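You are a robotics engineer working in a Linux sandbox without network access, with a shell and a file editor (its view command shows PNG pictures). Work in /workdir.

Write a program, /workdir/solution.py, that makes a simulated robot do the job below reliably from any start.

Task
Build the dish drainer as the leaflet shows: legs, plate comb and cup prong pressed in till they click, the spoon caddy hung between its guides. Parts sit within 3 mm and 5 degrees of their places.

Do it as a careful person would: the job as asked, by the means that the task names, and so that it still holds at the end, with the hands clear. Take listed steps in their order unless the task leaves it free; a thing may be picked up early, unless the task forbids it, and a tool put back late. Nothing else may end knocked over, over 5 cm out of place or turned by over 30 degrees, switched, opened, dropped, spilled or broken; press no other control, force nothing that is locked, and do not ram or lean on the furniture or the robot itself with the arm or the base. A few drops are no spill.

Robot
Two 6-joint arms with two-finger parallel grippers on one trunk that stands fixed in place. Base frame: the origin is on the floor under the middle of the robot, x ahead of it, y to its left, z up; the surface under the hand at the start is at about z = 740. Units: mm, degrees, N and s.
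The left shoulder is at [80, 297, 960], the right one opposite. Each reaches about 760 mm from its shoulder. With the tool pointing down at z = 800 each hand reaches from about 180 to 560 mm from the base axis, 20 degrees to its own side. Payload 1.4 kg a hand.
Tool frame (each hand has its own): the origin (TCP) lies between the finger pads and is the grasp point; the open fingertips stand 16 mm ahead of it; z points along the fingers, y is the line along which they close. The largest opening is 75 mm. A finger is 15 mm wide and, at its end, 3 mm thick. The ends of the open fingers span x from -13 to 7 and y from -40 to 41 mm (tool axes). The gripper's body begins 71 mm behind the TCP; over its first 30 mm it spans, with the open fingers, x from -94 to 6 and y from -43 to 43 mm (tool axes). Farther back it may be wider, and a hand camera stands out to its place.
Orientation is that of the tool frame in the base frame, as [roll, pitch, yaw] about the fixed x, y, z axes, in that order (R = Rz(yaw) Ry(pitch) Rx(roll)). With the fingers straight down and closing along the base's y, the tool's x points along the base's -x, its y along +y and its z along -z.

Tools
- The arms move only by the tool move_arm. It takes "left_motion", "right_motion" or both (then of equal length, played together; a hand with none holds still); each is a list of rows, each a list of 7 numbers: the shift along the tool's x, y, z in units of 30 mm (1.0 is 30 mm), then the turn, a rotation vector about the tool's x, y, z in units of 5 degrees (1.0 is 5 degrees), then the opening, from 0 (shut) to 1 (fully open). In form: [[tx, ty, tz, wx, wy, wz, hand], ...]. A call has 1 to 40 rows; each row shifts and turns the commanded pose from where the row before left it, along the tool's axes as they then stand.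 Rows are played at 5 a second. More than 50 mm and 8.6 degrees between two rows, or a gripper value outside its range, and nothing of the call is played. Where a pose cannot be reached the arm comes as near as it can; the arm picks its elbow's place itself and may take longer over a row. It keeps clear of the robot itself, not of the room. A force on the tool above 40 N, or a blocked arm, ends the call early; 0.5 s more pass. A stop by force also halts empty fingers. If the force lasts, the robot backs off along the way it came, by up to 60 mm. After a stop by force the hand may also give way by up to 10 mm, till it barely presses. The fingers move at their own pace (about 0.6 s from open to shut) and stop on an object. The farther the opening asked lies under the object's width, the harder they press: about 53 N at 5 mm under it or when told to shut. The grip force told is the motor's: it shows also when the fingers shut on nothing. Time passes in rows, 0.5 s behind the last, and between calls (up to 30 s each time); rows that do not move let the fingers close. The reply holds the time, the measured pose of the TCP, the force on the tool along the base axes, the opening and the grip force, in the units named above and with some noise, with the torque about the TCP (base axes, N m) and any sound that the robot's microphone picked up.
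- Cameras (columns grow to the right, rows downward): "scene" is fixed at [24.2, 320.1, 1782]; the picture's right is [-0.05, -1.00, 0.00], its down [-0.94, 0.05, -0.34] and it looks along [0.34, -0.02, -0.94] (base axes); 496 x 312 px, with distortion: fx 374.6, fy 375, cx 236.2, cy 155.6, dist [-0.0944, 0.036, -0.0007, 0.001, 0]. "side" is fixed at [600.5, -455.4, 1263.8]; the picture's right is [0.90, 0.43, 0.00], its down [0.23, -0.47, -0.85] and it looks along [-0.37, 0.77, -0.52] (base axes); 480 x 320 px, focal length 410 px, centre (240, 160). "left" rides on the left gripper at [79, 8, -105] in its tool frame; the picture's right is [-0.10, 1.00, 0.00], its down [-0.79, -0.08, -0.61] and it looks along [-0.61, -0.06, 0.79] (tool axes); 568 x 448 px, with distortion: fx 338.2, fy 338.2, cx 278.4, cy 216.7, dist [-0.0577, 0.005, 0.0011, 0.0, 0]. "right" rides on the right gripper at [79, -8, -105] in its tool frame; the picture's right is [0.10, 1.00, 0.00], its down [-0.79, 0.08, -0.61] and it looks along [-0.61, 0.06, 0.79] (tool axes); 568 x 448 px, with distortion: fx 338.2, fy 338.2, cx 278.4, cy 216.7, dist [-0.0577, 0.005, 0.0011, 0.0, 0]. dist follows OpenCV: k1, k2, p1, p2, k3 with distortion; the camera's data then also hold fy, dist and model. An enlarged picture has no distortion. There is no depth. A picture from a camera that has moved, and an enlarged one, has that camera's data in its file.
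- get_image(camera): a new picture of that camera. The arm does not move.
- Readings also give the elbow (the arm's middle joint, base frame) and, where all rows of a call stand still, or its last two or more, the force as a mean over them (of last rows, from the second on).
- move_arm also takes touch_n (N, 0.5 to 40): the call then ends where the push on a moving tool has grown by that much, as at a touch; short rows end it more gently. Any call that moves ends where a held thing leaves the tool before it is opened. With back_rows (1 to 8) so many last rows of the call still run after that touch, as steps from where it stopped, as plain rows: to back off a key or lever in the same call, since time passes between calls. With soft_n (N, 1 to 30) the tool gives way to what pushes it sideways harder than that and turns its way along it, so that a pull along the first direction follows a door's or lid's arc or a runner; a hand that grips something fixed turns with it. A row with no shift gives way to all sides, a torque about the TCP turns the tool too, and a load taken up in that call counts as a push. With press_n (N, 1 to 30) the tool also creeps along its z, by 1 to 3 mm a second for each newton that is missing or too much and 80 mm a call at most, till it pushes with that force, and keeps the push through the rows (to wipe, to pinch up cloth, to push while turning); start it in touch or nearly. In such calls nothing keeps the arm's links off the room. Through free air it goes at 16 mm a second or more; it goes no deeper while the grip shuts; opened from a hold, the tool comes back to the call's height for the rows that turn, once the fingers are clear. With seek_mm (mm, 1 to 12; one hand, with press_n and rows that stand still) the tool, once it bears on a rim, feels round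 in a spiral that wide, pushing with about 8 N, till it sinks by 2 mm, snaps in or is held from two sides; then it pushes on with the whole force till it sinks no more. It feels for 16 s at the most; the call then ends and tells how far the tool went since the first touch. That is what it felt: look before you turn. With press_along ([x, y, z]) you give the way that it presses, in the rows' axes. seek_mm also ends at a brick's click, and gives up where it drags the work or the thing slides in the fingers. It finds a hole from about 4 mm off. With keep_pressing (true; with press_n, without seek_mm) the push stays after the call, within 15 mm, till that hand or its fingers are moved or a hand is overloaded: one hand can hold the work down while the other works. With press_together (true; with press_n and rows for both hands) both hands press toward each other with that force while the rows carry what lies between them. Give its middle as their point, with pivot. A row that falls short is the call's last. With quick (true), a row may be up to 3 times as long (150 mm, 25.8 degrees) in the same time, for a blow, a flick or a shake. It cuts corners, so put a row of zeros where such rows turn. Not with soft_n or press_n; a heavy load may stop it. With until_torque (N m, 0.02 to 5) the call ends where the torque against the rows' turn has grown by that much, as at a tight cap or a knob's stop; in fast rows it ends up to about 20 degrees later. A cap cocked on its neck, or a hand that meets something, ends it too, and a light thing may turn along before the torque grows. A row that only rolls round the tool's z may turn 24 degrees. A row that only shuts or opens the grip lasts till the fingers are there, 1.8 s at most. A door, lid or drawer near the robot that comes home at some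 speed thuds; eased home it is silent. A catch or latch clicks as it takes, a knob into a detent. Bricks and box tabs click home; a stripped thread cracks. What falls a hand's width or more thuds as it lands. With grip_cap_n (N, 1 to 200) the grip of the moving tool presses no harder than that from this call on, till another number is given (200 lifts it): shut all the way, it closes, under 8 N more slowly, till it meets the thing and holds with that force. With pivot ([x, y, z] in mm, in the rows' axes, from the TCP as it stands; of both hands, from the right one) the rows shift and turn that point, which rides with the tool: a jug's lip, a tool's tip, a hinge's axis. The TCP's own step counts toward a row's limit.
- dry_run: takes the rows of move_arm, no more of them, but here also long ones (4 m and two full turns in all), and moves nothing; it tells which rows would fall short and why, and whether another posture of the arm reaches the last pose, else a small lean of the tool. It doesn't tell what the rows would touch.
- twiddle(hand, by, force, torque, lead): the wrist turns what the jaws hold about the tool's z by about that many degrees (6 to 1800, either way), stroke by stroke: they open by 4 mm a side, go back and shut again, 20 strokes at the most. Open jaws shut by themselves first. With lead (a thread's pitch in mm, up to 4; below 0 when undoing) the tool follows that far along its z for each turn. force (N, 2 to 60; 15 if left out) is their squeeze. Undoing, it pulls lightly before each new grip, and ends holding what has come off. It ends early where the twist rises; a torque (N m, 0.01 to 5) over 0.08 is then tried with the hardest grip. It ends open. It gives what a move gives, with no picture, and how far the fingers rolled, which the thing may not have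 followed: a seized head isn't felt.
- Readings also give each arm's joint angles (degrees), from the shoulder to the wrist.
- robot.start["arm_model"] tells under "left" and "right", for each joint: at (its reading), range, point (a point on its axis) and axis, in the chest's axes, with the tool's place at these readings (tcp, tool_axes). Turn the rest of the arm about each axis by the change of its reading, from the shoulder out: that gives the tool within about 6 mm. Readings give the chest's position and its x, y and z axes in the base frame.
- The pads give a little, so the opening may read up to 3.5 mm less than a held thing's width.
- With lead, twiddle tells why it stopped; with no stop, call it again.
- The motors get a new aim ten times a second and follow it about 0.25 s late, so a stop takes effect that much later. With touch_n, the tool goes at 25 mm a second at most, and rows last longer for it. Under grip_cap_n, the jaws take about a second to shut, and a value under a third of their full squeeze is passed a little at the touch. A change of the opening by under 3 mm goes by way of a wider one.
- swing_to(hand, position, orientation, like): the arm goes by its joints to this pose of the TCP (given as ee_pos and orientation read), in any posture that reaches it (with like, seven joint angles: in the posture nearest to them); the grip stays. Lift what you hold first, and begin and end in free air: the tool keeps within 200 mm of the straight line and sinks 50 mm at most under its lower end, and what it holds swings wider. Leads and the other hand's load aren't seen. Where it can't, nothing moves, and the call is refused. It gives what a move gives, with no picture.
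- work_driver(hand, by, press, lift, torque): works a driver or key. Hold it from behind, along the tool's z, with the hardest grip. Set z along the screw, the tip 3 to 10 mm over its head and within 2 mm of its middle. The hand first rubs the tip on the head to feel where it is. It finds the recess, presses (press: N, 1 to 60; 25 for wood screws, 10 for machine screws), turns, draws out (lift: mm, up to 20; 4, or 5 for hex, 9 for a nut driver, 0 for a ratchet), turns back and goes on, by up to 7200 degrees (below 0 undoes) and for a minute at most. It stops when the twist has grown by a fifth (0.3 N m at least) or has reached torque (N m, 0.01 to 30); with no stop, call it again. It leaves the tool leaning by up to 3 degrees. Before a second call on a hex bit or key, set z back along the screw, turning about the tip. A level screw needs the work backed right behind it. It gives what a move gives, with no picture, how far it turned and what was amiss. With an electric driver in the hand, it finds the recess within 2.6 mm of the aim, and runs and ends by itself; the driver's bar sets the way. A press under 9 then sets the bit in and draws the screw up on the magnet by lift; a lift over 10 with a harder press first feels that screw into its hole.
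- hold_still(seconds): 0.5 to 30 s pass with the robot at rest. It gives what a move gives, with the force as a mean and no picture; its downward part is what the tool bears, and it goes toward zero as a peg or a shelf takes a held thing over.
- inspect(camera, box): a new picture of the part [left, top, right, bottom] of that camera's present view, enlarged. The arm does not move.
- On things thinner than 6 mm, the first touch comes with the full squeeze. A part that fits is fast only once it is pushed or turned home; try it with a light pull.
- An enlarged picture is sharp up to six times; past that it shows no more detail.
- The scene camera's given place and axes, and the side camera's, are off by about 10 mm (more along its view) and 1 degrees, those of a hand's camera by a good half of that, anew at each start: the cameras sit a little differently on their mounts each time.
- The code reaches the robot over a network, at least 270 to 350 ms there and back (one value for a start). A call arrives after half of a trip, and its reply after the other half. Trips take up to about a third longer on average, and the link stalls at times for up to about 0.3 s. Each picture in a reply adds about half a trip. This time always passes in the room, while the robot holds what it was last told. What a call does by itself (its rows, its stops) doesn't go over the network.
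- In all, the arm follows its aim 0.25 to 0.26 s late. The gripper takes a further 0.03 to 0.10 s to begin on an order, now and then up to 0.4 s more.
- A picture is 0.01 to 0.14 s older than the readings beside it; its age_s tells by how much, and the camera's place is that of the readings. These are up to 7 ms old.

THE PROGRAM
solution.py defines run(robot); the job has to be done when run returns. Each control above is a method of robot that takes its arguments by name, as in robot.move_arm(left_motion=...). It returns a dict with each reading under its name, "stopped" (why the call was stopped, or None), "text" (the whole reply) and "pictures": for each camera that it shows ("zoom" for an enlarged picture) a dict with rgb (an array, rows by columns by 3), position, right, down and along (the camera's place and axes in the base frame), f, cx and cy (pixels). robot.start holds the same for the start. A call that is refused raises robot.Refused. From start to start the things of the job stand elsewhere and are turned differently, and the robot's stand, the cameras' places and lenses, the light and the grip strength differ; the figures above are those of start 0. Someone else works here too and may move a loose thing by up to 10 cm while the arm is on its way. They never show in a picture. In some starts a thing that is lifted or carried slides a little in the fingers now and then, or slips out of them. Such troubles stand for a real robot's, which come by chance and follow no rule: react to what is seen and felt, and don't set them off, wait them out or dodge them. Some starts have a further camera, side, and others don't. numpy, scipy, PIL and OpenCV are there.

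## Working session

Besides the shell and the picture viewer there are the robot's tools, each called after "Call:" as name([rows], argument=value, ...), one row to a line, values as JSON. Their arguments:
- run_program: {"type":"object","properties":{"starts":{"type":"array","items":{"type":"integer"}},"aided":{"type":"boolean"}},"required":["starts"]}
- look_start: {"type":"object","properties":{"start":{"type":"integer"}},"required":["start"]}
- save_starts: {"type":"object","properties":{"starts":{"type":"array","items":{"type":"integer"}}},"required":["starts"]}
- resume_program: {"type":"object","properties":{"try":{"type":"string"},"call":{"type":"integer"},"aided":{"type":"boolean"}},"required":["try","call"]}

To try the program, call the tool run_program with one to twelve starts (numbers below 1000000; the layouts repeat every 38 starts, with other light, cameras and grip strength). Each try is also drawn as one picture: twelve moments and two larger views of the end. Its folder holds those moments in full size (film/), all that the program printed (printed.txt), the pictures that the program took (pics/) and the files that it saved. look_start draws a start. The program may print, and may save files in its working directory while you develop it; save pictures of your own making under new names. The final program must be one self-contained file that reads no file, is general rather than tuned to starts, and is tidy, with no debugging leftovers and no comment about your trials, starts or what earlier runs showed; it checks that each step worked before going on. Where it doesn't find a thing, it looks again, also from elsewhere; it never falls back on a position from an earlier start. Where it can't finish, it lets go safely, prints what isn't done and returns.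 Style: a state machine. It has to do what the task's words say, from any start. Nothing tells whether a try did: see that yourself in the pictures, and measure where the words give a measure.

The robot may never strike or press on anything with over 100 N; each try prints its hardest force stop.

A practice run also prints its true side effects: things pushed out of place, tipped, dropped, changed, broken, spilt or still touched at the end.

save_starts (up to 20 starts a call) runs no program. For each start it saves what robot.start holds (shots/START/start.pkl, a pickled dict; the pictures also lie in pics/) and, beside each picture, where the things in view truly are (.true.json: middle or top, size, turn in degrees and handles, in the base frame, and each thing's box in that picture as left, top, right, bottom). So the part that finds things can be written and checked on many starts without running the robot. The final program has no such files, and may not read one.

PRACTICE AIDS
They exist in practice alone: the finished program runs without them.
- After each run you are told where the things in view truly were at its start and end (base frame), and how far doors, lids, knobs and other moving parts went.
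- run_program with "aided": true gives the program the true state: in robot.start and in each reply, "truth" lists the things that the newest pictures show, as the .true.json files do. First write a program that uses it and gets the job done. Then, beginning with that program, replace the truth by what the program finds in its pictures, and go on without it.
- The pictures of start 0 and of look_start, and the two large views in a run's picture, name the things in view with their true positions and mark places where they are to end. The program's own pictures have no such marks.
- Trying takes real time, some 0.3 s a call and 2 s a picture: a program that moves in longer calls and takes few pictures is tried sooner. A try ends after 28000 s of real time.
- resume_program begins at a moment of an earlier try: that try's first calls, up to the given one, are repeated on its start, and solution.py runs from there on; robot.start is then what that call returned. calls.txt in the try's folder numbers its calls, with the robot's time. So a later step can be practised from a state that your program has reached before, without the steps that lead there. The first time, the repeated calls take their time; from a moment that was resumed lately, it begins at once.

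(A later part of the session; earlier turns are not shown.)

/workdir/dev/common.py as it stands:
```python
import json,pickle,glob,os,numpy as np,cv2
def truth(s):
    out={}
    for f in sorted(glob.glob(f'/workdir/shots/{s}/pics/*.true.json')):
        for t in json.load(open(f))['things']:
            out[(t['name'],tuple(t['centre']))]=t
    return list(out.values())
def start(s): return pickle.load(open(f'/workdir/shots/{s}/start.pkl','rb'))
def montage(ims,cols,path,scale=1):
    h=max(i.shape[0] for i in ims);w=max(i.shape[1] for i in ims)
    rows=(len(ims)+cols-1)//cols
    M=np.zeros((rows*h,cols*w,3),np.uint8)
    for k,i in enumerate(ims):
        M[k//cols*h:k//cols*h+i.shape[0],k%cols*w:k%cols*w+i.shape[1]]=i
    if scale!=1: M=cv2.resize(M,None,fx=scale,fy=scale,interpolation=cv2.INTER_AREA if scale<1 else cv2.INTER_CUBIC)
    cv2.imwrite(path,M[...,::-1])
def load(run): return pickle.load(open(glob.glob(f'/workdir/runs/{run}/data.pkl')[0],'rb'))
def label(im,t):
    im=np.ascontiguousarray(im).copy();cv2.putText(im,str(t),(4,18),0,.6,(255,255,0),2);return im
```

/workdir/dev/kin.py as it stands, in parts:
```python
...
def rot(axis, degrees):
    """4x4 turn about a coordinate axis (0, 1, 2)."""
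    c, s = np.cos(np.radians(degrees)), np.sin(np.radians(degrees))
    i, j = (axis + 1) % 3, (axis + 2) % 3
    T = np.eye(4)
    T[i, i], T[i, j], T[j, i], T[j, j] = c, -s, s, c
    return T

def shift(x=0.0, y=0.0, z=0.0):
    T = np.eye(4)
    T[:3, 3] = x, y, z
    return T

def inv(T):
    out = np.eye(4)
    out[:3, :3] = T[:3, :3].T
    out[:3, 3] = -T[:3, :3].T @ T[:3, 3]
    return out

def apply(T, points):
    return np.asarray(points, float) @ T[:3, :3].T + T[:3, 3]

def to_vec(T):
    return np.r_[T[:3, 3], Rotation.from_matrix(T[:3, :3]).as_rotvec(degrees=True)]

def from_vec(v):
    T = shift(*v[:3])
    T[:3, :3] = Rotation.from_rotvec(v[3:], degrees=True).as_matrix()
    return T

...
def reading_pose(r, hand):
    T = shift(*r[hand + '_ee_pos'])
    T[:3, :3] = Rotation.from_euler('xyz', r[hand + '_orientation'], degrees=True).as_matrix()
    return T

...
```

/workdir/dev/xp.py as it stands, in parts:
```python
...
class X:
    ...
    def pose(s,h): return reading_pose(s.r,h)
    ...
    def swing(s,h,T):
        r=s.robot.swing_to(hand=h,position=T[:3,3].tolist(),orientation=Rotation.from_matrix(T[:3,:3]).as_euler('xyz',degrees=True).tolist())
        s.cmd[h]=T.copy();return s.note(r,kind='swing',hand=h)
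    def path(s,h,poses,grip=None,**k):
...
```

View /tmp/a.png

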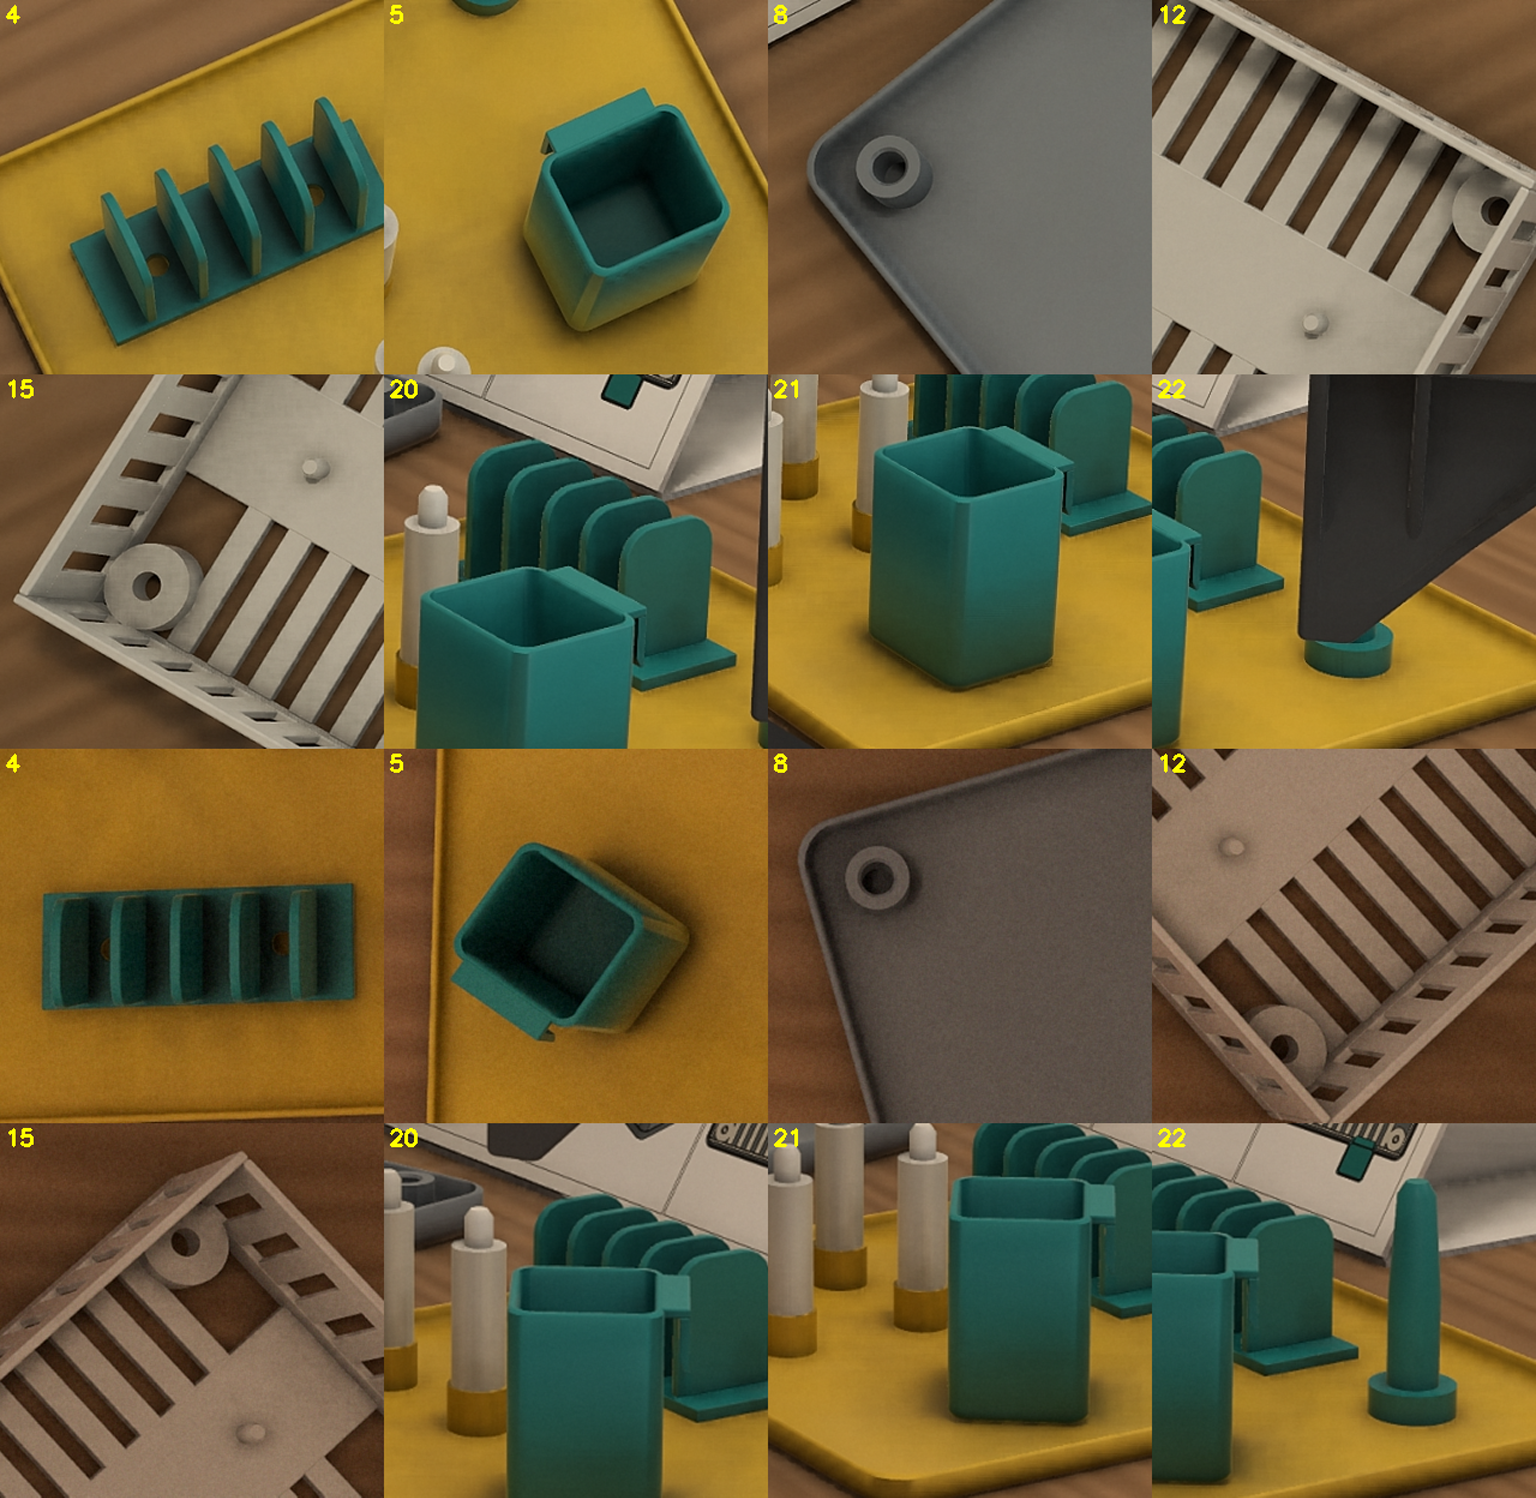

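```bash
cd /workdir/dev; cat > vis.py <<'E'
import cv2
import numpy as np
from scipy.spatial import ConvexHull
from kin import *


class Solid:
    """A convex piece, given by its corner points, with an optional convex hole."""

    def __init__(self, points, hole=None):
        hull = ConvexHull(points)
        self.hole = hole
        self.corners = hull.points[hull.vertices]
        self.planes = np.unique(hull.equations.round(4), axis=0)
        self.edges = []
        for i, (triangle, others) in enumerate(zip(hull.simplices, hull.neighbors)):
            for k, j in enumerate(others):
                n1, n2 = hull.equations[[i, j], :3]
                if i < j and n1 @ n2 < 0.9999:
                    self.edges.append((*hull.points[np.delete(triangle, k)], n1, n2))

    def outside_by(self, points):
        out = (points @ self.planes[:, :3].T + self.planes[:, 3]).max(-1)
        return out if self.hole is None else np.maximum(out, -self.hole.outside_by(points))

    def crossing(self, points, eye, shrink):
        """Where the sight lines from the points to the eye enter and leave, as shares of their length."""
        planes = (self.planes + (0, 0, 0, shrink)).astype(np.float32)
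        b = planes[:, :3] @ eye + planes[:, 3]
        a = planes[:, :3] @ points.T + planes[:, 3:]
        near = b > 0
        ahead, behind = np.maximum(a[~near], 0), np.minimum(a[near], 0)
        return ((ahead / (ahead - b[~near, None] + 1e-6)).max(0, initial=0),
                (behind / (behind - b[near, None])).min(0, initial=1))

    def hides(self, points, eye, shrink):
        enter, leave = self.crossing(points, eye, shrink)
        hit = enter < leave
        if self.hole is not None and hit.any():
            hole_enter, hole_leave = self.hole.crossing(points[hit], eye, -shrink)
            hit[hit] = (enter[hit] < hole_enter) | (leave[hit] > hole_leave)
        return hit


def box(x0, x1, y0, y1, z0, z1, hole=None):
    return Solid([(x, y, z) for x in (x0, x1) for y in (y0, y1) for z in (z0, z1)], hole)


def lathe(profile, x=0.0, y=0.0, hole=None, sides=20):
    angles = np.arange(sides) * 2 * np.pi / sides
    return Solid([(x + r * np.cos(a), y + r * np.sin(a), z) for r, z in profile for a in angles], hole)


def rounded(half_x, half_y, radius, z0, z1, hole=None):
    return Solid([(sx * (half_x - radius + radius * np.cos(a)), sy * (half_y - radius + radius * np.sin(a)), z)
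                  for sx in (-1, 1) for sy in (-1, 1) for a in np.linspace(0, np.pi / 2, 5) for z in (z0, z1)], hole)


class Shape:
    """A rigid thing: a union of solids, with points along the edges that a camera can see."""

    def __init__(self, solids, step):
        self.solids = solids
        rows = []
        for solid in solids:
            for sign, part in ((1, solid), (-1, solid.hole)):
                for a, b, n1, n2 in (part.edges if part else ()):
                    length = np.linalg.norm(b - a)
                    count = max(1, round(length / step))
                    rows += [np.r_[a + (b - a) * (k + 0.5) / count, (b - a) / length, sign * n1, sign * n2, length / count]
                             for k in range(count)]
        rows = np.array(rows)
        points, along, n1, n2 = rows[:, 0:3], rows[:, 3:6], rows[:, 6:9], rows[:, 9:12]
        angles = (np.arange(24) + 0.5)[:, None, None] * np.pi / 12
        ring = points + 0.3 * (np.cos(angles) * n1 + np.sin(angles) * np.cross(along, n1))
        filled = (self.outside_by(ring) < 0).sum(0)
        sharp = (n1 * n2).sum(1) < 0.8
        keep = (filled > 0) & (filled < 24) & ~(sharp & (filled == 12))
        self.points, self.along, self.n1, self.n2 = points[keep], along[keep], n1[keep], n2[keep]
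        self.sharp, self.length, self.hollow = sharp[keep], rows[keep, 12], (filled > 14)[keep]
        self.corners = np.vstack([s.corners for s in solids])

    def outside_by(self, points):
        return np.min([s.outside_by(points) for s in self.solids], axis=0)

    def hides(self, points, eye, shrink=0.15):
        points, eye = points.astype(np.float32), eye.astype(np.float32)
        free = np.arange(len(points))
        for solid in self.solids:
            free = free[~solid.hides(points[free], eye, shrink)]
        hidden = np.ones(len(points), bool)
        hidden[free] = False
        return hidden

    def seen_edges(self, eye):
        to_eye = eye - self.points
        outline = ((to_eye * self.n1).sum(1) > 0) != ((to_eye * self.n2).sum(1) > 0)
        index = np.flatnonzero(self.sharp | outline)
        return index[~self.hides(self.points[index], eye)]


class View:
    """One picture with its lens data."""

    def __init__(self, picture):
        self.rgb = np.ascontiguousarray(picture['rgb'])
        self.size = np.array(self.rgb.shape[1::-1])
        self.f = np.array([picture['f'], picture.get('fy', picture['f'])])
        self.centre = np.array([picture['cx'], picture['cy']]) - 0.5
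        self.dist = np.array(picture.get('dist', np.zeros(5)), float)
        self.told = np.eye(4)
        self.told[:3] = np.transpose([picture[k] for k in ('right', 'down', 'along', 'position')])
        self.smooth = cv2.GaussianBlur(self.rgb.astype(np.float32), (0, 0), 0.8)
        self.grain = float(np.median(np.linalg.norm(self.smooth[::3, 2:] - self.smooth[::3, :-2], axis=2))) / 2 + 0.2

    def project(self, points):
        xy = points[..., :2] / np.maximum(points[..., 2:], 1.0)
        r2 = np.minimum((xy * xy).sum(-1, keepdims=True), 1.6)
        k1, k2, p1, p2, k3 = self.dist
        xy = xy * (1 + r2 * (k1 + r2 * (k2 + r2 * k3)) + 2 * (xy @ (p2, p1))[..., None]) + r2 * (p2, p1)
        return xy * self.f + self.centre

    def inside(self, pixels, margin=3):
        return ((pixels > margin) & (pixels < self.size - 1 - margin)).all(-1)

    def sample(self, image, pixels):
        flat = pixels.reshape(len(pixels), -1, 2).astype(np.float32)
        out = cv2.remap(image, flat, None, cv2.INTER_LINEAR, borderMode=cv2.BORDER_REPLICATE)
        return out.reshape(pixels.shape[:-1] + image.shape[2:])

    def edges_across(self, pixels, normals, reach):
        """Offsets and strengths (0 to 1) of the picture's edges along each normal."""
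        steps = np.arange(-reach - 2, reach + 3)
        tangents = normals[:, ::-1] * (1, -1)
        grid = (pixels[:, None, None] + steps[:, None, None] * normals[:, None, None]
                + np.array([-1.5, 0, 1.5])[:, None] * tangents[:, None, None])
        colour = self.sample(self.smooth, grid)
        mean = (colour[:, :, 0] + colour[:, :, 1] + colour[:, :, 2]) / 3
        across = np.linalg.norm(mean[:, 2:] - mean[:, :-2], axis=2) / 2
        lengthwise = np.linalg.norm(colour[:, 2:-2, 2] - colour[:, 2:-2, 0], axis=2) / 3
        left, mid, right = across[:, :-2], across[:, 1:-1], across[:, 2:]
        peak = (mid > left) & (mid >= right) & (lengthwise < 0.45 * mid + 0.5 * self.grain)
        offsets = steps[2:-2] + np.where(peak, (right - left) / (2 * (2 * mid - left - right) + 1e-6), 0)
        over = np.maximum(mid - 1.5 * self.grain, 0)
        return offsets, peak * over / (over + 2 * self.grain + 1)


class Match:
    """The edges of one shape, laid over one picture at a guessed pose (camera from thing)."""

    def __init__(self, view, shape, pose, reach, blockers=()):
        index = shape.seen_edges(inv(pose)[:3, 3])
        points = apply(pose, shape.points[index])
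        index = index[view.inside(view.project(points)) & (points[:, 2] > 30)]
        for other, other_pose, margin in blockers:
            back = inv(other_pose)
            index = index[~other.hides(apply(back @ pose, shape.points[index]), back[:3, 3], -margin)]
        self.view, self.points, self.index = view, shape.points[index], index
        self.pixels = view.project(apply(pose, self.points))
        tangents = view.project(apply(pose, self.points + 0.1 * shape.along[index])) - self.pixels
        scale = np.linalg.norm(tangents, axis=1) + 1e-9
        self.normals = tangents[:, ::-1] * (1, -1) / scale[:, None]
        self.weight = np.minimum(scale * 10 * shape.length[index] / 4, 1) * np.where(shape.hollow[index], 0.2, 1)
        if len(index):
            self.offsets, self.strength = view.edges_across(self.pixels, self.normals, reach)
        else:
            self.offsets = self.strength = np.zeros((0, 1))

    def moved(self, pose):
        return ((self.view.project(apply(pose, self.points)) - self.pixels) * self.normals).sum(1)

    def residuals(self, pose, blur):
        gaps = self.offsets - self.moved(pose)[:, None]
        liking = self.strength * np.exp(-0.5 * np.minimum((gaps / blur) ** 2, 50))
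        pick = np.arange(len(gaps)), liking.argmax(1)
        return gaps[pick], liking[pick]

    def normal_equations(self, pose, blur):
        """For a small shift (mm) and turn (degrees) of the thing in its own frame."""
        gaps, liking = self.residuals(pose, blur)
        p = apply(pose, self.points)
        g = self.normals * self.view.f / p[:, 2:]
        g = np.c_[g, -(g * p[:, :2]).sum(1) / p[:, 2]] @ pose[:3, :3]
        J = np.c_[g, np.radians(np.cross(self.points, g))]
        weighted = J.T * (liking * self.weight / blur ** 2)
        return weighted @ J, weighted @ gaps

    def score(self, pose, blur=1.0):
        return float(self.residuals(pose, blur)[1] @ self.weight / (self.weight.sum() + 1))
E
cat > models.py <<'E'
from vis import *
CORNERS=[(1,1),(-1,1),(-1,-1),(1,-1)]
PAN=dict(hx=142.5,hy=97.5,r=15,ri=12,h=14,w=3,floor=4,sx=115,sy=70,sr=12.5,hr=6.5,cr=8,sh=22,cd=1.5)
def pan(hx,hy,r,ri,h,w,floor,sx,sy,sr,hr,cr,sh,cd):
    s=[rounded(hx,hy,r,0,h,rounded(hx-w,hy-w,ri,floor,h))]
    for a,b in CORNERS:
        s.append(lathe([(sr,floor),(sr,sh-cd)],a*sx,b*sy,lathe([(hr,floor),(hr,sh-cd)],a*sx,b*sy)))
        s.append(lathe([(sr,sh-cd),(sr,sh)],a*sx,b*sy,lathe([(hr,sh-cd),(cr,sh)],a*sx,b*sy)))
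    return Shape(s,5)
def frame0():
    return Shape([box(-135,135,-90,90,48,60,box(-131,131,-86,86,48,60))],5)
E
cat > tools.py <<'E'
from common import *
from models import *
np.set_printoptions(precision=2,suppress=True,linewidth=170)
def fit1(view,shape,T,sched=((20,8),(10,4),(6,2),(4,1)),sig=(30,30,30,5,5,5),blockers=()):
    T0=T.copy();L=np.diag(1/np.array(sig,float)**2)
    for reach,blur in sched:
        m=Match(view,shape,T,reach,blockers)
        for it in range(6):
            H,b=m.normal_equations(T,blur)
            T=T@from_vec(np.linalg.solve(H+L,b+L@to_vec(inv(T)@T0)))
    m.H=H
    return T,m.score(T),m
def overlay(view,items,scale=2,crop=None):
    im=cv2.resize(view.rgb,None,fx=scale,fy=scale,interpolation=cv2.INTER_CUBIC)
    for shape,T in items:
        m=Match(view,shape,T,3);g,l=m.residuals(T,1.)
        for p,li in zip(m.pixels,l):
            q=((p+.5)*scale-.5).round().astype(int);im[q[1]:q[1]+2,q[0]:q[0]+2]=(0,0,255) if li>.3 else (255,0,0)
    if crop is not None:
        c=((m.pixels.min(0)+m.pixels.max(0))/2*scale).astype(int);x0=max(0,c[0]-crop//2);y0=max(0,c[1]-crop//2);im=im[y0:y0+crop,x0:x0+crop]
    return im
def tpose(t):
    return shift(t['centre'][0],t['centre'][1],t['foot_top_z'][0])@rot(2,t['yaw'])
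def things(tr):
    T={}
    for t in tr: T.setdefault(t['name'].split()[-1],[]).append(t)
    return T
def rectify(view,T,x0,x1,y0,y1,res=5,grid=10):
    """T: camera from plane frame"""
    X,Y=np.meshgrid(np.arange(x0,x1,1/res),np.arange(y1,y0,-1/res))
    im=cv2.remap(view.rgb,view.project(apply(T,np.dstack([X,Y,0*X]))).astype(np.float32),None,cv2.INTER_CUBIC)
    im=np.clip(im*(230/np.percentile(im,99.5)),0,255).astype(np.uint8)
    for x in range(int(np.ceil(x0/grid))*grid,int(x1),grid):
        im[::3,int((x-x0)*res)]=(0,0,255)
        if x%(2*grid)==0: cv2.putText(im,str(x),(int((x-x0)*res)+1,12),0,.4,(255,0,0))
    for y in range(int(np.floor(y0/grid))*grid+grid,int(y1),grid):
        im[int((y1-y)*res),::3]=(0,0,255)
        if y%(2*grid)==0: cv2.putText(im,str(y),(1,int((y1-y)*res)-2),0,.4,(255,0,0))
    return im
def coarse(view,shape,T,R=60,step=2):
    """2D shift search"""
    m=Match(view,shape,T,int(R*1.42)+1)
    from scipy.ndimage import gaussian_filter1d,maximum_filter1d
    S=gaussian_filter1d(maximum_filter1d(m.strength,5,axis=1),1.5,axis=1)*m.weight[:,None]
    d=np.mgrid[-R:R+1:step,-R:R+1:step].reshape(2,-1).T
    k=np.rint(m.normals@d.T).astype(int)+int(R*1.42)+1
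    sc=np.take_along_axis(S,k,1).sum(0);b=d[sc.argmax()]
    return shift(*(b/view.f*T[2,3]),0)@T
E
python3 -c "
from tools import *
import time
D=load('006_start11');S=D['shots'];T=things(D['truth'])
P=pan(**PAN);F=frame0()
ims=[]
for i,sh,n in ((1,P,'pan'),(2,F,'basket'),(17,P,'pan'),(18,F,'basket')):
    v=View(S[i]['pic']);t=time.time();T0=inv(v.told)@tpose(T[n][0]);T1,sc,m=fit1(v,sh,coarse(v,sh,T0),((8,3),(5,2),(4,1)),sig=(30,30,30,1,1,1));print(sc,to_vec(inv(T0)@T1),time.time()-t,v.grain)
    ims.append(overlay(v,[(sh,T1)],2,600))
    if i==2: a=rectify(v,T1@shift(z=5),-140,140,-95,95,4)
    if i==18: b=rectify(v,T1@shift(y=90)@rot(0,90),-140,140,-10,70,4); c=rectify(v,T1@shift(x=135)@rot(2,90)@rot(0,90),-140,140,-10,70,4)
montage(ims,4,'/tmp/a.png',.75);montage([np.vstack([a,b,c])],1,'/tmp/b.png')
"
```

```text
0.7189164992208463 [-15.56  -4.76   9.44  -0.38   0.64  -0.35] 0.13718485832214355 1.4419254779815673
0.6488512261646638 [14.56 -1.06  3.6  -0.54 -0.91 -0.69] 0.053560495376586914 1.430933427810669
0.2872122994561919 [ 2.95 -0.96  9.71 -0.01 -1.    0.02] 0.06435179710388184 1.4003294229507446
0.35045530587937485 [ 6.2   7.32 10.63 -0.03  0.77 -0.59] 0.04107546806335449 0.8540488600730896
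```

View /tmp/a.png

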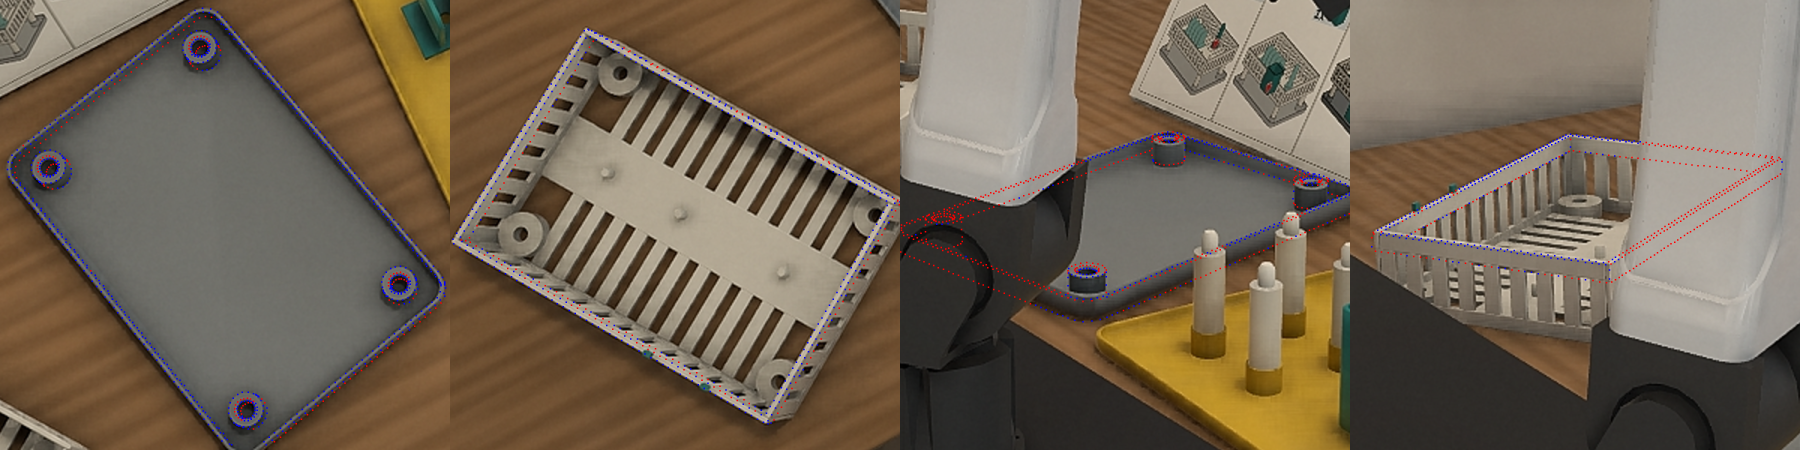

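View /tmp/b.png

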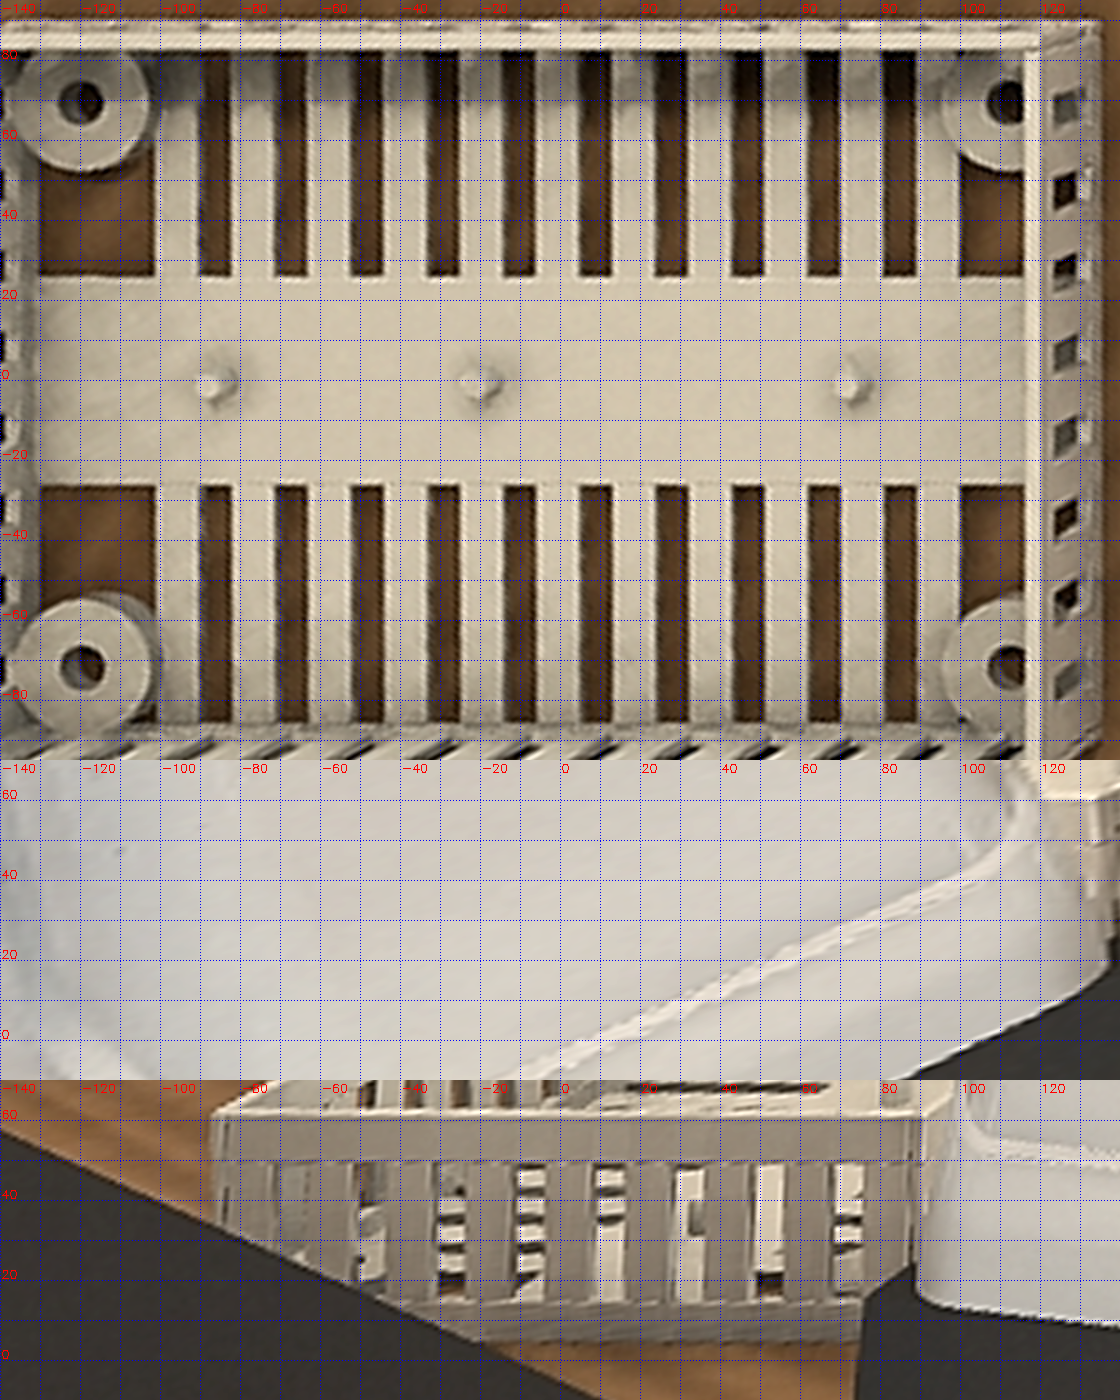

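```bash
cd /workdir/dev; cat > models.py <<'E'
from vis import *
import json,os
CORNERS=[(1,1),(-1,1),(-1,-1),(1,-1)]
PAR={}
PAR['pan']=dict(r=15,ri=12,h=14,w=3,floor=4,sx=115,sy=70,sr=12.5,hr=6.5,cr=8,cd=1.5,sh=22)
def pan(r,ri,h,w,floor,sx,sy,sr,hr,cr,cd,sh,hx=142.5,hy=97.5):
    s=[rounded(hx,hy,r,0,h,rounded(hx-w,hy-w,ri,floor,h))]
    for a,b in CORNERS:
        s.append(lathe([(sr,floor),(sr,sh-cd)],a*sx,b*sy,lathe([(hr,floor),(hr,sh-cd)],a*sx,b*sy)))
        s.append(lathe([(sr,sh-cd),(sr,sh)],a*sx,b*sy,lathe([(hr,sh-cd),(cr,sh)],a*sx,b*sy)))
    return Shape(s,5)
PAR['basket']=dict(H=60,w=4,top=48,bot=12,post=6,px=127,py=82,pitch=19,slat=5,sz=4,strip=26,stz=4,br=17.5,bh=14,hr=5.5,sx=115,sy=70,p1=-85,p2=-19,p3=74,pr=4.2,ph=11,pt=15,ptr=2.5,g1=26,g2=74,gw=2.5,gy=3,gh=64,g0=58)
def basket(H,w,top,bot,post,px,py,pitch,slat,sz,strip,stz,br,bh,hr,sx,sy,p1,p2,p3,pr,ph,pt,ptr,g1,g2,gw,gy,gh,g0):
    s=[box(-135,135,-90,90,a,b,box(w-135,135-w,w-90,90-w,a,b)) for a,b in ((top,H),(0,bot))]
    s.append(box(w-135,135-w,-strip,strip,0,stz))
    for k in (-1,1):
        s+=[box(x-post,x+post,k*90,k*(90-w),bot,top) for x in np.linspace(-px,px,13)]
        s+=[box(k*135,k*(135-w),y-post,y+post,bot,top) for y in np.linspace(-py,py,9)]
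    s+=[box(i*pitch-slat,i*pitch+slat,w-90,90-w,0,sz) for i in range(-5,6)]
    s+=[lathe([(br,0),(br,bh)],a*sx,b*sy,lathe([(hr,0),(hr,bh)],a*sx,b*sy)) for a,b in CORNERS]
    s+=[lathe([(pr,stz),(pr,ph),(ptr,pt)],x,0,sides=12) for x in (p1,p2,p3)]
    s+=[box(x-gw,x+gw,-88-gy,-88+gy,g0,gh) for x in (g1,g2)]
    return Shape(s,8)
PAR['tray']=dict(r=15,ri=12,h=9,w=3,floor=4,hx=-50,hy=-50,d=30,hr=11.5,hh=20)
def tray(r,ri,h,w,floor,hx,hy,d,hr,hh):
    return Shape([rounded(135,135,r,0,h,rounded(135-w,135-w,ri,floor,h))]+[lathe([(hr,floor),(hr,hh)],hx+a*d,hy+b*d) for a,b in CORNERS],6)
PAR['leg']=dict(r=9.5,z0=14,z1=63,pr=4.8,ph=72,tr=2.7,L=77)
def leg(r,z0,z1,pr,ph,tr,L):
    return Shape([lathe([(r,z0),(r,z1)]),lathe([(pr,z1),(pr,ph),(tr,L)]),lathe([(5,0),(6.2,2),(6.2,z0)])],3)
PAR['comb']=dict(hx=60,hy=22,b=5,pitch=22,t=2,fy=20,r=12,H=55,hp=33,hr=4.5)
def comb(hx,hy,b,pitch,t,fy,r,H,hp,hr):
    s=[box(0,k*hx,-hy,hy,0,b,lathe([(hr,0),(hr,b)],k*hp)) for k in (-1,1)]
    o=[(fy,b)]+[(fy-r+r*np.cos(a),H-r+r*np.sin(a)) for a in np.linspace(0,np.pi/2,6)]
    s+=[Solid([(i*pitch+a*t,c*y,z) for y,z in o for a,c in CORNERS]) for i in range(-2,3)]
    return Shape(s,4)
PAR['prong']=dict(br=15,b=10,r0=9.4,z1=45,r1=9,z2=80,r2=6.5,r3=4.5,L=87)
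def prong(br,b,r0,z1,r1,z2,r2,r3,L):
    return Shape([lathe([(br,0),(br,b)]),lathe([(r0,b),(r1,z1),(r2,z2),(r3,L)])],3)
PAR['caddy']=dict(hx=28,hy=24,r=7,ri=4,w=3,H=72,fl=3,kx=21,ky=34,kt=3,kz=52,k0=21,KH=75)
def caddy(hx,hy,r,ri,w,H,fl,kx,ky,kt,kz,k0,KH):
    return Shape([rounded(hx,hy,r,0,H,rounded(hx-w,hy-w,ri,fl,H)),box(-kx,kx,k0,ky,H,KH),box(-kx,kx,ky-kt,ky,kz,H)],4)
if os.path.exists('/workdir/dev/par.json'):
    for k,v in json.load(open('/workdir/dev/par.json')).items(): PAR[k].update({a:b for a,b in v.items() if a in PAR[k]})
def build(n,**k): return globals()[n](**{**PAR[n],**k})
def rough_hand(w):
    s=[Solid([(x,k*(w/2+y),z) for x,y,z in [(7,0,16),(7,3,16),(-5,0,16),(-5,3,16),(7,0,-70),(7,30,-70),(-85,0,-60),(-85,30,-60),(7,28,-50)]]) for k in (-1,1)]
    return s+[box(-94,6,-w/2-35,w/2+35,-100,-60)]
E
cat > ba0.py <<'E'
from tools import *
import sys
SH={n:build(n) for n in PAR}
print({n:len(s.points) for n,s in SH.items()})
out=[]
for run in sys.argv[1:]:
    D=load(run);T=things(D['truth'])
    objs=[(n,tpose(t)@(shift(y=-5) if n=='caddy' else np.eye(4))) for n in SH for t in T[n]]
    first={n:P for n,P in objs[::-1]}
    cams={};views=[]
    for i,s in enumerate(D['shots']):
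        v=View(s['pic']);c=s['cam'];n=s['tag'].rstrip('q')
        if n=='all':continue
        main=n if n in('pan','basket') else 'tray'
        if c in SIDE:
            tool=inv(v.told)@reading_pose(s['r'],c);bl=[(q,tool,5) for q in rough_hand(s['r'][c+'_grip_width'])]
            best=None
            for a in (-4,-2,0,2,4):
              for dz in (-15,0,15):
                T0=rot(2,a)@shift(z=dz)@inv(v.told)@first[main]
                r=fit1(v,SH[main],coarse(v,SH[main],T0,36,3),((14,6),(8,3),(5,1.5),(4,1)),blockers=bl) if best is None or best[1]<.55 else best
                if best is None or r[1]>best[1]: best=r
            C=first[main]@inv(best[0]);print(i,c,n,round(best[1],2),to_vec(inv(v.told)@C),flush=True)
        else:
            bl=[]
            if c not in cams:
                j=[k for k,q in enumerate(D['shots']) if q['cam']==c and q['tag']=='tray'][0];w=View(D['shots'][j]['pic'])
                r=fit1(w,SH['tray'],coarse(w,SH['tray'],inv(w.told)@first['tray']),((8,3),(5,2),(4,1)),sig=(30,30,30,1,1,1));cams[c]=first['tray']@inv(r[0]);print(c,r[1])
            C=cams[c]
        views.append(dict(i=i,cam=c,C=C,bl=bl,key=(run,i) if c in SIDE else (run,c),tag=n))
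    pickle.dump(dict(run=run,objs=objs,views=views),open(f'/tmp/ba_{run}.pkl','wb'))
E
export OPENBLAS_NUM_THREADS=1; (time python3 ba0.py 006_start11 > /tmp/o1 2>&1 &  python3 ba0.py 006_start16 > /tmp/o2 2>&1; wait); awk 'NR%2==1' /tmp/o1;  awk 'NR%4==1' /tmp/o2
```

```text
{'pan': 1956, 'basket': 3017, 'tray': 1164, 'leg': 680, 'comb': 798, 'prong': 740, 'caddy': 984}
side 0.39983073627569243
33 left basket 0.55 [ 2.76 10.85 -4.85  2.74  0.11  0.82]
35 left basket 0.49 [-1.44  4.59  3.3   1.59 -1.09 -3.09]
37 left basket 0.5 [-5.03 -0.42 -1.71 -0.27  2.45  1.92]
39 left basket 0.52 [-3.2  -5.47 -2.42 -0.7   2.06  1.85]
41 left basket 0.57 [-3.73  5.62 -0.71  3.07 -0.35 -1.59]
43 left basket 0.52 [-3.04  9.2   1.61  2.9  -0.66 -2.1 ]
45 left pan 0.55 [-4.5  -2.94  7.14 -0.12  3.19  2.83]
47 left pan 0.56 [ 4.76 -4.18 -2.88  1.39 -2.19 -2.46]
49 left pan 0.53 [ 6.71 -1.56 -2.64  1.67 -1.62 -2.68]
51 left pan 0.6 [ 2.35  0.77  4.25 -0.17  1.75  1.43]
53 left pan 0.57 [ 3.13  2.02 -1.23  3.17  0.07 -1.95]
55 left pan 0.6 [ 2.8   3.13 -2.11  3.11  0.87  1.1 ]
57 left pan 0.55 [15.18 -9.36  0.21 -0.16 -0.78 -0.92]
59 left pan 0.58 [ 0.44 -4.82 -0.98  0.49 -1.84 -2.91]
61 left pan 0.51 [ 5.52 -2.1  -2.54  2.61 -0.41 -2.19]
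63 left pan 0.62 [ 4.5   3.19 -3.58  3.1   0.53  0.38]
65 left pan 0.53 [ 5.77 -4.48 -2.41  1.61 -2.1  -2.93]
67 left pan 0.62 [ 5.17  1.88 -3.96  2.8   0.36  0.2 ]
69 left tray 0.53 [ 9.91  0.37 -6.82  2.78 -0.04 -0.52]
71 left tray 0.51 [ -1.3  -11.04  -8.9    2.3    0.49  -0.42]
73 left tray 0.56 [ 4.67 -6.32  6.16 -1.31  2.34  2.16]
75 right tray 0.63 [-6.38 -0.44 15.08 -1.1   0.44 -0.94]
77 right tray 0.55 [-0.48 -0.46 14.6  -0.67 -1.08 -1.81]
79 right tray 0.49 [-4.77 -0.57 13.61 -1.24  0.09 -0.73]
81 right tray 0.5 [-4.12 -1.94 12.35 -1.41  0.14 -0.6 ]
83 right tray 0.53 [ 0.92 -4.25 11.33 -1.44 -0.07 -0.49]
85 right tray 0.55 [-4.27  4.78 12.99  0.92 -0.5  -1.03]
87 right tray 0.47 [ 6.29 14.51  8.31  0.81 -0.63 -1.16]
89 right caddy 0.48 [-1.81 -1.74 13.62 -1.69 -0.36 -0.75]
91 right caddy 0.49 [-5.02  5.91 14.19  0.87 -0.4  -1.49]
93 right comb 0.72 [-4.58  0.45 13.68 -0.64  0.54 -0.86]
95 right comb 0.65 [-0.35 -7.92 13.61 -2.32 -0.38 -0.75]
97 right prong 0.76 [11.83  9.91 11.6   0.96 -2.59 -1.49]
99 right prong 0.55 [-7.94  2.91 15.67  0.35  0.03 -0.77]
{'pan': 1956, 'basket': 3017, 'tray': 1164, 'leg': 680, 'comb': 798, 'prong': 740, 'caddy': 984}
33 left basket 0.46 [-1.77 11.25 -0.57  1.49 -1.54 -6.49]
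37 left basket 0.53 [ 4.03 17.53 -9.25  3.54 -2.79 -2.87]
41 left basket 0.49 [ 2.5   7.7  -1.51  0.39 -2.92 -4.39]
45 left pan 0.59 [ 4.83  9.42 -0.83  0.72  4.2   2.26]
49 left pan 0.62 [ 13.22  -4.34 -13.57   2.87  -3.43  -2.15]
53 left pan 0.56 [  9.15  10.98 -15.75   4.68   0.31  -2.45]
57 left pan 0.62 [ 12.15   9.49 -15.22   5.02  -0.32  -1.9 ]
61 left pan 0.59 [  9.66   2.53 -16.28   1.96  -2.25  -4.67]
65 left pan 0.61 [ 12.6   11.12 -14.1    5.64   0.59  -1.26]
69 left tray 0.43 [13.75  5.27 -8.09  2.94  4.91  2.23]
73 left tray 0.59 [  9.95   1.48 -18.77   5.75  -0.29  -3.74]
77 right tray 0.54 [-6.06  3.07 14.68  3.04 -0.83 -0.67]
81 right tray 0.61 [-3.67 -1.09 12.36  2.21 -0.1  -0.91]
85 right tray 0.61 [-6.73  2.44 21.34 -0.01 -2.08 -0.99]
89 right caddy 0.65 [ 6.27 14.19 19.06  2.66 -3.79 -1.77]
93 right comb 0.6 [-10.36  -3.75  14.61  -0.6   -1.6   -2.  ]
97 right prong 0.77 [-10.09  -2.53  25.39  -0.19  -1.3   -1.58]
real	0m42.629s
user	0m41.934s
sys	0m0.368s
```

```bash
cd /workdir/dev; cat > ba1.py <<'E'
from tools import *
from scipy.spatial import cKDTree
import sys
runs=[pickle.load(open(f'/tmp/ba_{r}.pkl','rb')) for r in sys.argv[2:]]
FIX={('pan','sh'),('leg','L'),('leg','z0'),('prong','L'),('comb','H'),('caddy','KH'),('basket','g0'),('caddy','fl'),('pan','floor'),('tray','floor'),('caddy','k0'),('prong','z1'),('basket','gh')}
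pk=[(n,k) for n in PAR for k in PAR[n] if (n,k) not in FIX]
idx={k:i for i,k in enumerate(pk)};N=len(pk);C={}
for R in runs:
    S=load(R['run'])['shots']
    for v in R['views']:
        v['pic']=S[v['i']]['pic']
        if v['key'] not in idx: idx[v['key']]=N;N+=6;C[v['key']]=v['C']
    for j in range(len(R['objs'])): idx[R['run'],'o',j]=N;N+=6
def adj(T):
    return np.array([to_vec(T@from_vec(e*1e-3)@inv(T))*1e3 for e in np.eye(6)]).T
for reach,blur in eval(sys.argv[1]):
    SH={n:build(n) for n in PAR};dP={}
    for n in PAR:
        L=[]
        for (m,k) in pk:
            if m!=n: continue
            s2=build(n,**{k:PAR[n][k]+.004});f=lambda s:np.c_[s.points,np.abs(s.along)]
            d,j=cKDTree(f(s2)).query(f(SH[n]));e=(s2.points[j]-SH[n].points)/.004;e[d>.05]=0;L.append(e)
        dP[n]=np.array(L)
    rows=[];sc={}
    for R in runs:
        for v in R['views']:
            V=View(v['pic']);iC=inv(C[v['key']])
            for j,(n,P) in enumerate(R['objs']):
                T=iC@P
                if not V.inside(V.project(apply(T,SH[n].corners))).any(): continue
                bl=v['bl']+[(SH[m],iC@Q,0 if n=='tray' else -.3) for k,(m,Q) in enumerate(R['objs']) if k!=j and m not in('basket','pan') and n!='basket']
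                m=Match(V,SH[n],T,reach,bl)
                if len(m.index)<30: continue
                s=m.score(T,blur)
                if s<.3: continue
                sc.setdefault(n,[]).append(m.score(T))
                p=apply(T,m.points);g=m.normals*V.f/p[:,2:];g=np.c_[g,-(g*p[:,:2]).sum(1)/p[:,2]]@T[:3,:3]
                J=np.c_[g,np.radians(np.cross(m.points,g))]
                J=np.c_[np.einsum('kni,ni->nk',dP[n][:,m.index],g),J,-J@adj(inv(T))].astype(np.float32)
                cols=np.r_[[idx[k] for k in pk if k[0]==n],idx[R['run'],'o',j]+np.arange(6),idx[v['key']]+np.arange(6)]
                rows.append((J,cols,m.offsets.astype(np.float32),m.strength.astype(np.float32),m.weight*(V.f[0]/T[2,3])))
    x=np.zeros(N);L=np.ones(N)*.01;L[:len(pk)]=2
    for k,i in idx.items():
        if len(k)==3: L[i+2:i+5]=1e8;L[i+5]=5
    for it in range(5):
        H=np.diag(L);b=-L*x
        for J,cols,off,st,w in rows:
            gaps=off-(J@x[cols])[:,None];li=st*np.exp(-.5*(gaps/blur)**2);k=np.arange(len(w)),li.argmax(1)
            W=J.T*(li[k]*w/blur**2);H[np.ix_(cols,cols)]+=W@J;b[cols]+=W@gaps[k]
        x+=np.linalg.solve(H,b)
    for (n,k) in pk: PAR[n][k]=round(float(PAR[n][k]+x[idx[n,k]]),2)
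    for k in C: C[k]=C[k]@from_vec(x[idx[k]:idx[k]+6])
    for R in runs: R['objs']=[(n,P@from_vec(x[idx[R['run'],'o',j]:][:6])) for j,(n,P) in enumerate(R['objs'])]
    print({n:(len(s),round(float(np.mean(s)),3)) for n,s in sc.items()},flush=True)
json.dump(PAR,open('par.json','w'))
for n in PAR: print(n,PAR[n])
for R in runs:
    for v in R['views']: v['C']=C[v['key']];del v['pic']
    pickle.dump(R,open(f"/tmp/ba_{R['run']}.pkl",'wb'))
E
python3 -c "
from tools import *
for s in (0,11,16,27):
    T=things(truth(s));print([apply(inv(tpose(T['tray'][0])),t['centre']).round(1).tolist() for t in T['leg']])
"
```

```text
[[-78.9, -81.2, 44.0], [-19.5, -80.4, 44.0], [-79.6, -20.8, 44.0], [-20.2, -20.0, 44.0]]
[[-79.6, -79.7, 44.0], [-20.4, -80.6, 44.0], [-79.8, -20.6, 44.0], [-19.6, -20.4, 44.0]]
[[-79.4, -80.6, 44.0], [-19.4, -80.7, 44.0], [-80.4, -20.6, 44.0], [-20.4, -20.6, 44.0]]
[[-80.5, -80.2, 44.0], [-20.4, -80.8, 44.0], [-79.9, -20.1, 44.0], [-19.8, -20.7, 44.0]]
```

```bash
cd /workdir/dev; export OPENBLAS_NUM_THREADS=1; time python3 ba1.py "((5,2),(4,1.5),(3,1),(3,1),(3,.7),(3,.7))" 006_start11 006_start16; python3 -c "
from tools import *
SH={n:build(n) for n in PAR}
ims=[]
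for run,L in (('006_start11',[(4,'comb'),(5,'caddy'),(21,'caddy'),(23,'leg')]),('006_start16',[(5,'caddy'),(22,'prong'),(8,'pan'),(15,'basket')])):
  R=pickle.load(open(f'/tmp/ba_{run}.pkl','rb'));S=load(run)['shots']
  for i,n in L:
    v=[v for v in R['views'] if v['i']==i][0]
    im=overlay(View(S[i]['pic']),[(SH[m],inv(v['C'])@P) for m,P in R['objs'] if m==n],2);ims.append(im[40:600,220:780])
montage(ims,4,'/tmp/a.png',.8)
"
```

```text
{'pan': (133, 0.444), 'basket': (52, 0.376), 'tray': (141, 0.511), 'leg': (283, 0.375), 'comb': (110, 0.37), 'prong': (64, 0.386), 'caddy': (73, 0.336)}
{'pan': (118, 0.478), 'basket': (45, 0.368), 'tray': (132, 0.515), 'leg': (251, 0.488), 'comb': (100, 0.474), 'prong': (62, 0.485), 'caddy': (66, 0.438)}
{'pan': (103, 0.508), 'basket': (35, 0.456), 'tray': (122, 0.53), 'leg': (207, 0.532), 'comb': (82, 0.521), 'prong': (49, 0.56), 'caddy': (57, 0.495)}
{'pan': (102, 0.511), 'basket': (36, 0.457), 'tray': (119, 0.543), 'leg': (235, 0.561), 'comb': (89, 0.526), 'prong': (47, 0.567), 'caddy': (57, 0.505)}
{'basket': (21, 0.518), 'tray': (96, 0.57), 'prong': (44, 0.598), 'comb': (71, 0.55), 'pan': (80, 0.539), 'leg': (180, 0.571), 'caddy': (38, 0.52)}
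{'tray': (93, 0.568), 'pan': (77, 0.543), 'basket': (18, 0.511), 'leg': (191, 0.563), 'caddy': (41, 0.521), 'comb': (68, 0.553), 'prong': (44, 0.603)}
pan {'r': 15.71, 'ri': 13.05, 'h': 17.48, 'w': 3.01, 'floor': 4, 'sx': 114.95, 'sy': 70.04, 'sr': 12.11, 'hr': 6.07, 'cr': 6.14, 'cd': 1.01, 'sh': 22}
basket {'H': 53.92, 'w': 4.04, 'top': 42.06, 'bot': 6.5, 'post': 5.74, 'px': 129.68, 'py': 79.84, 'pitch': 19.0, 'slat': 5.59, 'sz': 0.14, 'strip': 25.88, 'stz': 1.03, 'br': 16.96, 'bh': 8.37, 'hr': 5.31, 'sx': 115.0, 'sy': 69.93, 'p1': -82.52, 'p2': -16.92, 'p3': 75.02, 'pr': 3.29, 'ph': 10.45, 'pt': 10.08, 'ptr': 2.68, 'g1': 25.75, 'g2': 73.51, 'gw': 3.13, 'gy': 3.49, 'gh': 64, 'g0': 58}
tray {'r': 17.48, 'ri': 15.27, 'h': 10.5, 'w': 2.83, 'floor': 4, 'hx': -49.89, 'hy': -49.67, 'd': 29.94, 'hr': 9.98, 'hh': 20.5}
leg {'r': 9.61, 'z0': 14, 'z1': 64.03, 'pr': 4.99, 'ph': 74.03, 'tr': 3.13, 'L': 77}
comb {'hx': 59.9, 'hy': 21.68, 'b': 0.47, 'pitch': 21.96, 't': 1.9, 'fy': 19.72, 'r': 13.1, 'H': 55, 'hp': 32.65, 'hr': 4.63}
prong {'br': 15.95, 'b': 10.51, 'r0': 9.48, 'z1': 45, 'r1': 9.11, 'z2': 82.31, 'r2': 6.74, 'r3': 3.91, 'L': 87}
caddy {'hx': 27.76, 'hy': 24.91, 'r': 7.26, 'ri': 4.63, 'w': 2.78, 'H': 74.73, 'fl': 3, 'kx': 19.88, 'ky': 32.77, 'kt': 2.25, 'kz': 54.38, 'k0': 21, 'KH': 75}
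real	2m56.077s
user	2m47.099s
sys	0m8.902s
```

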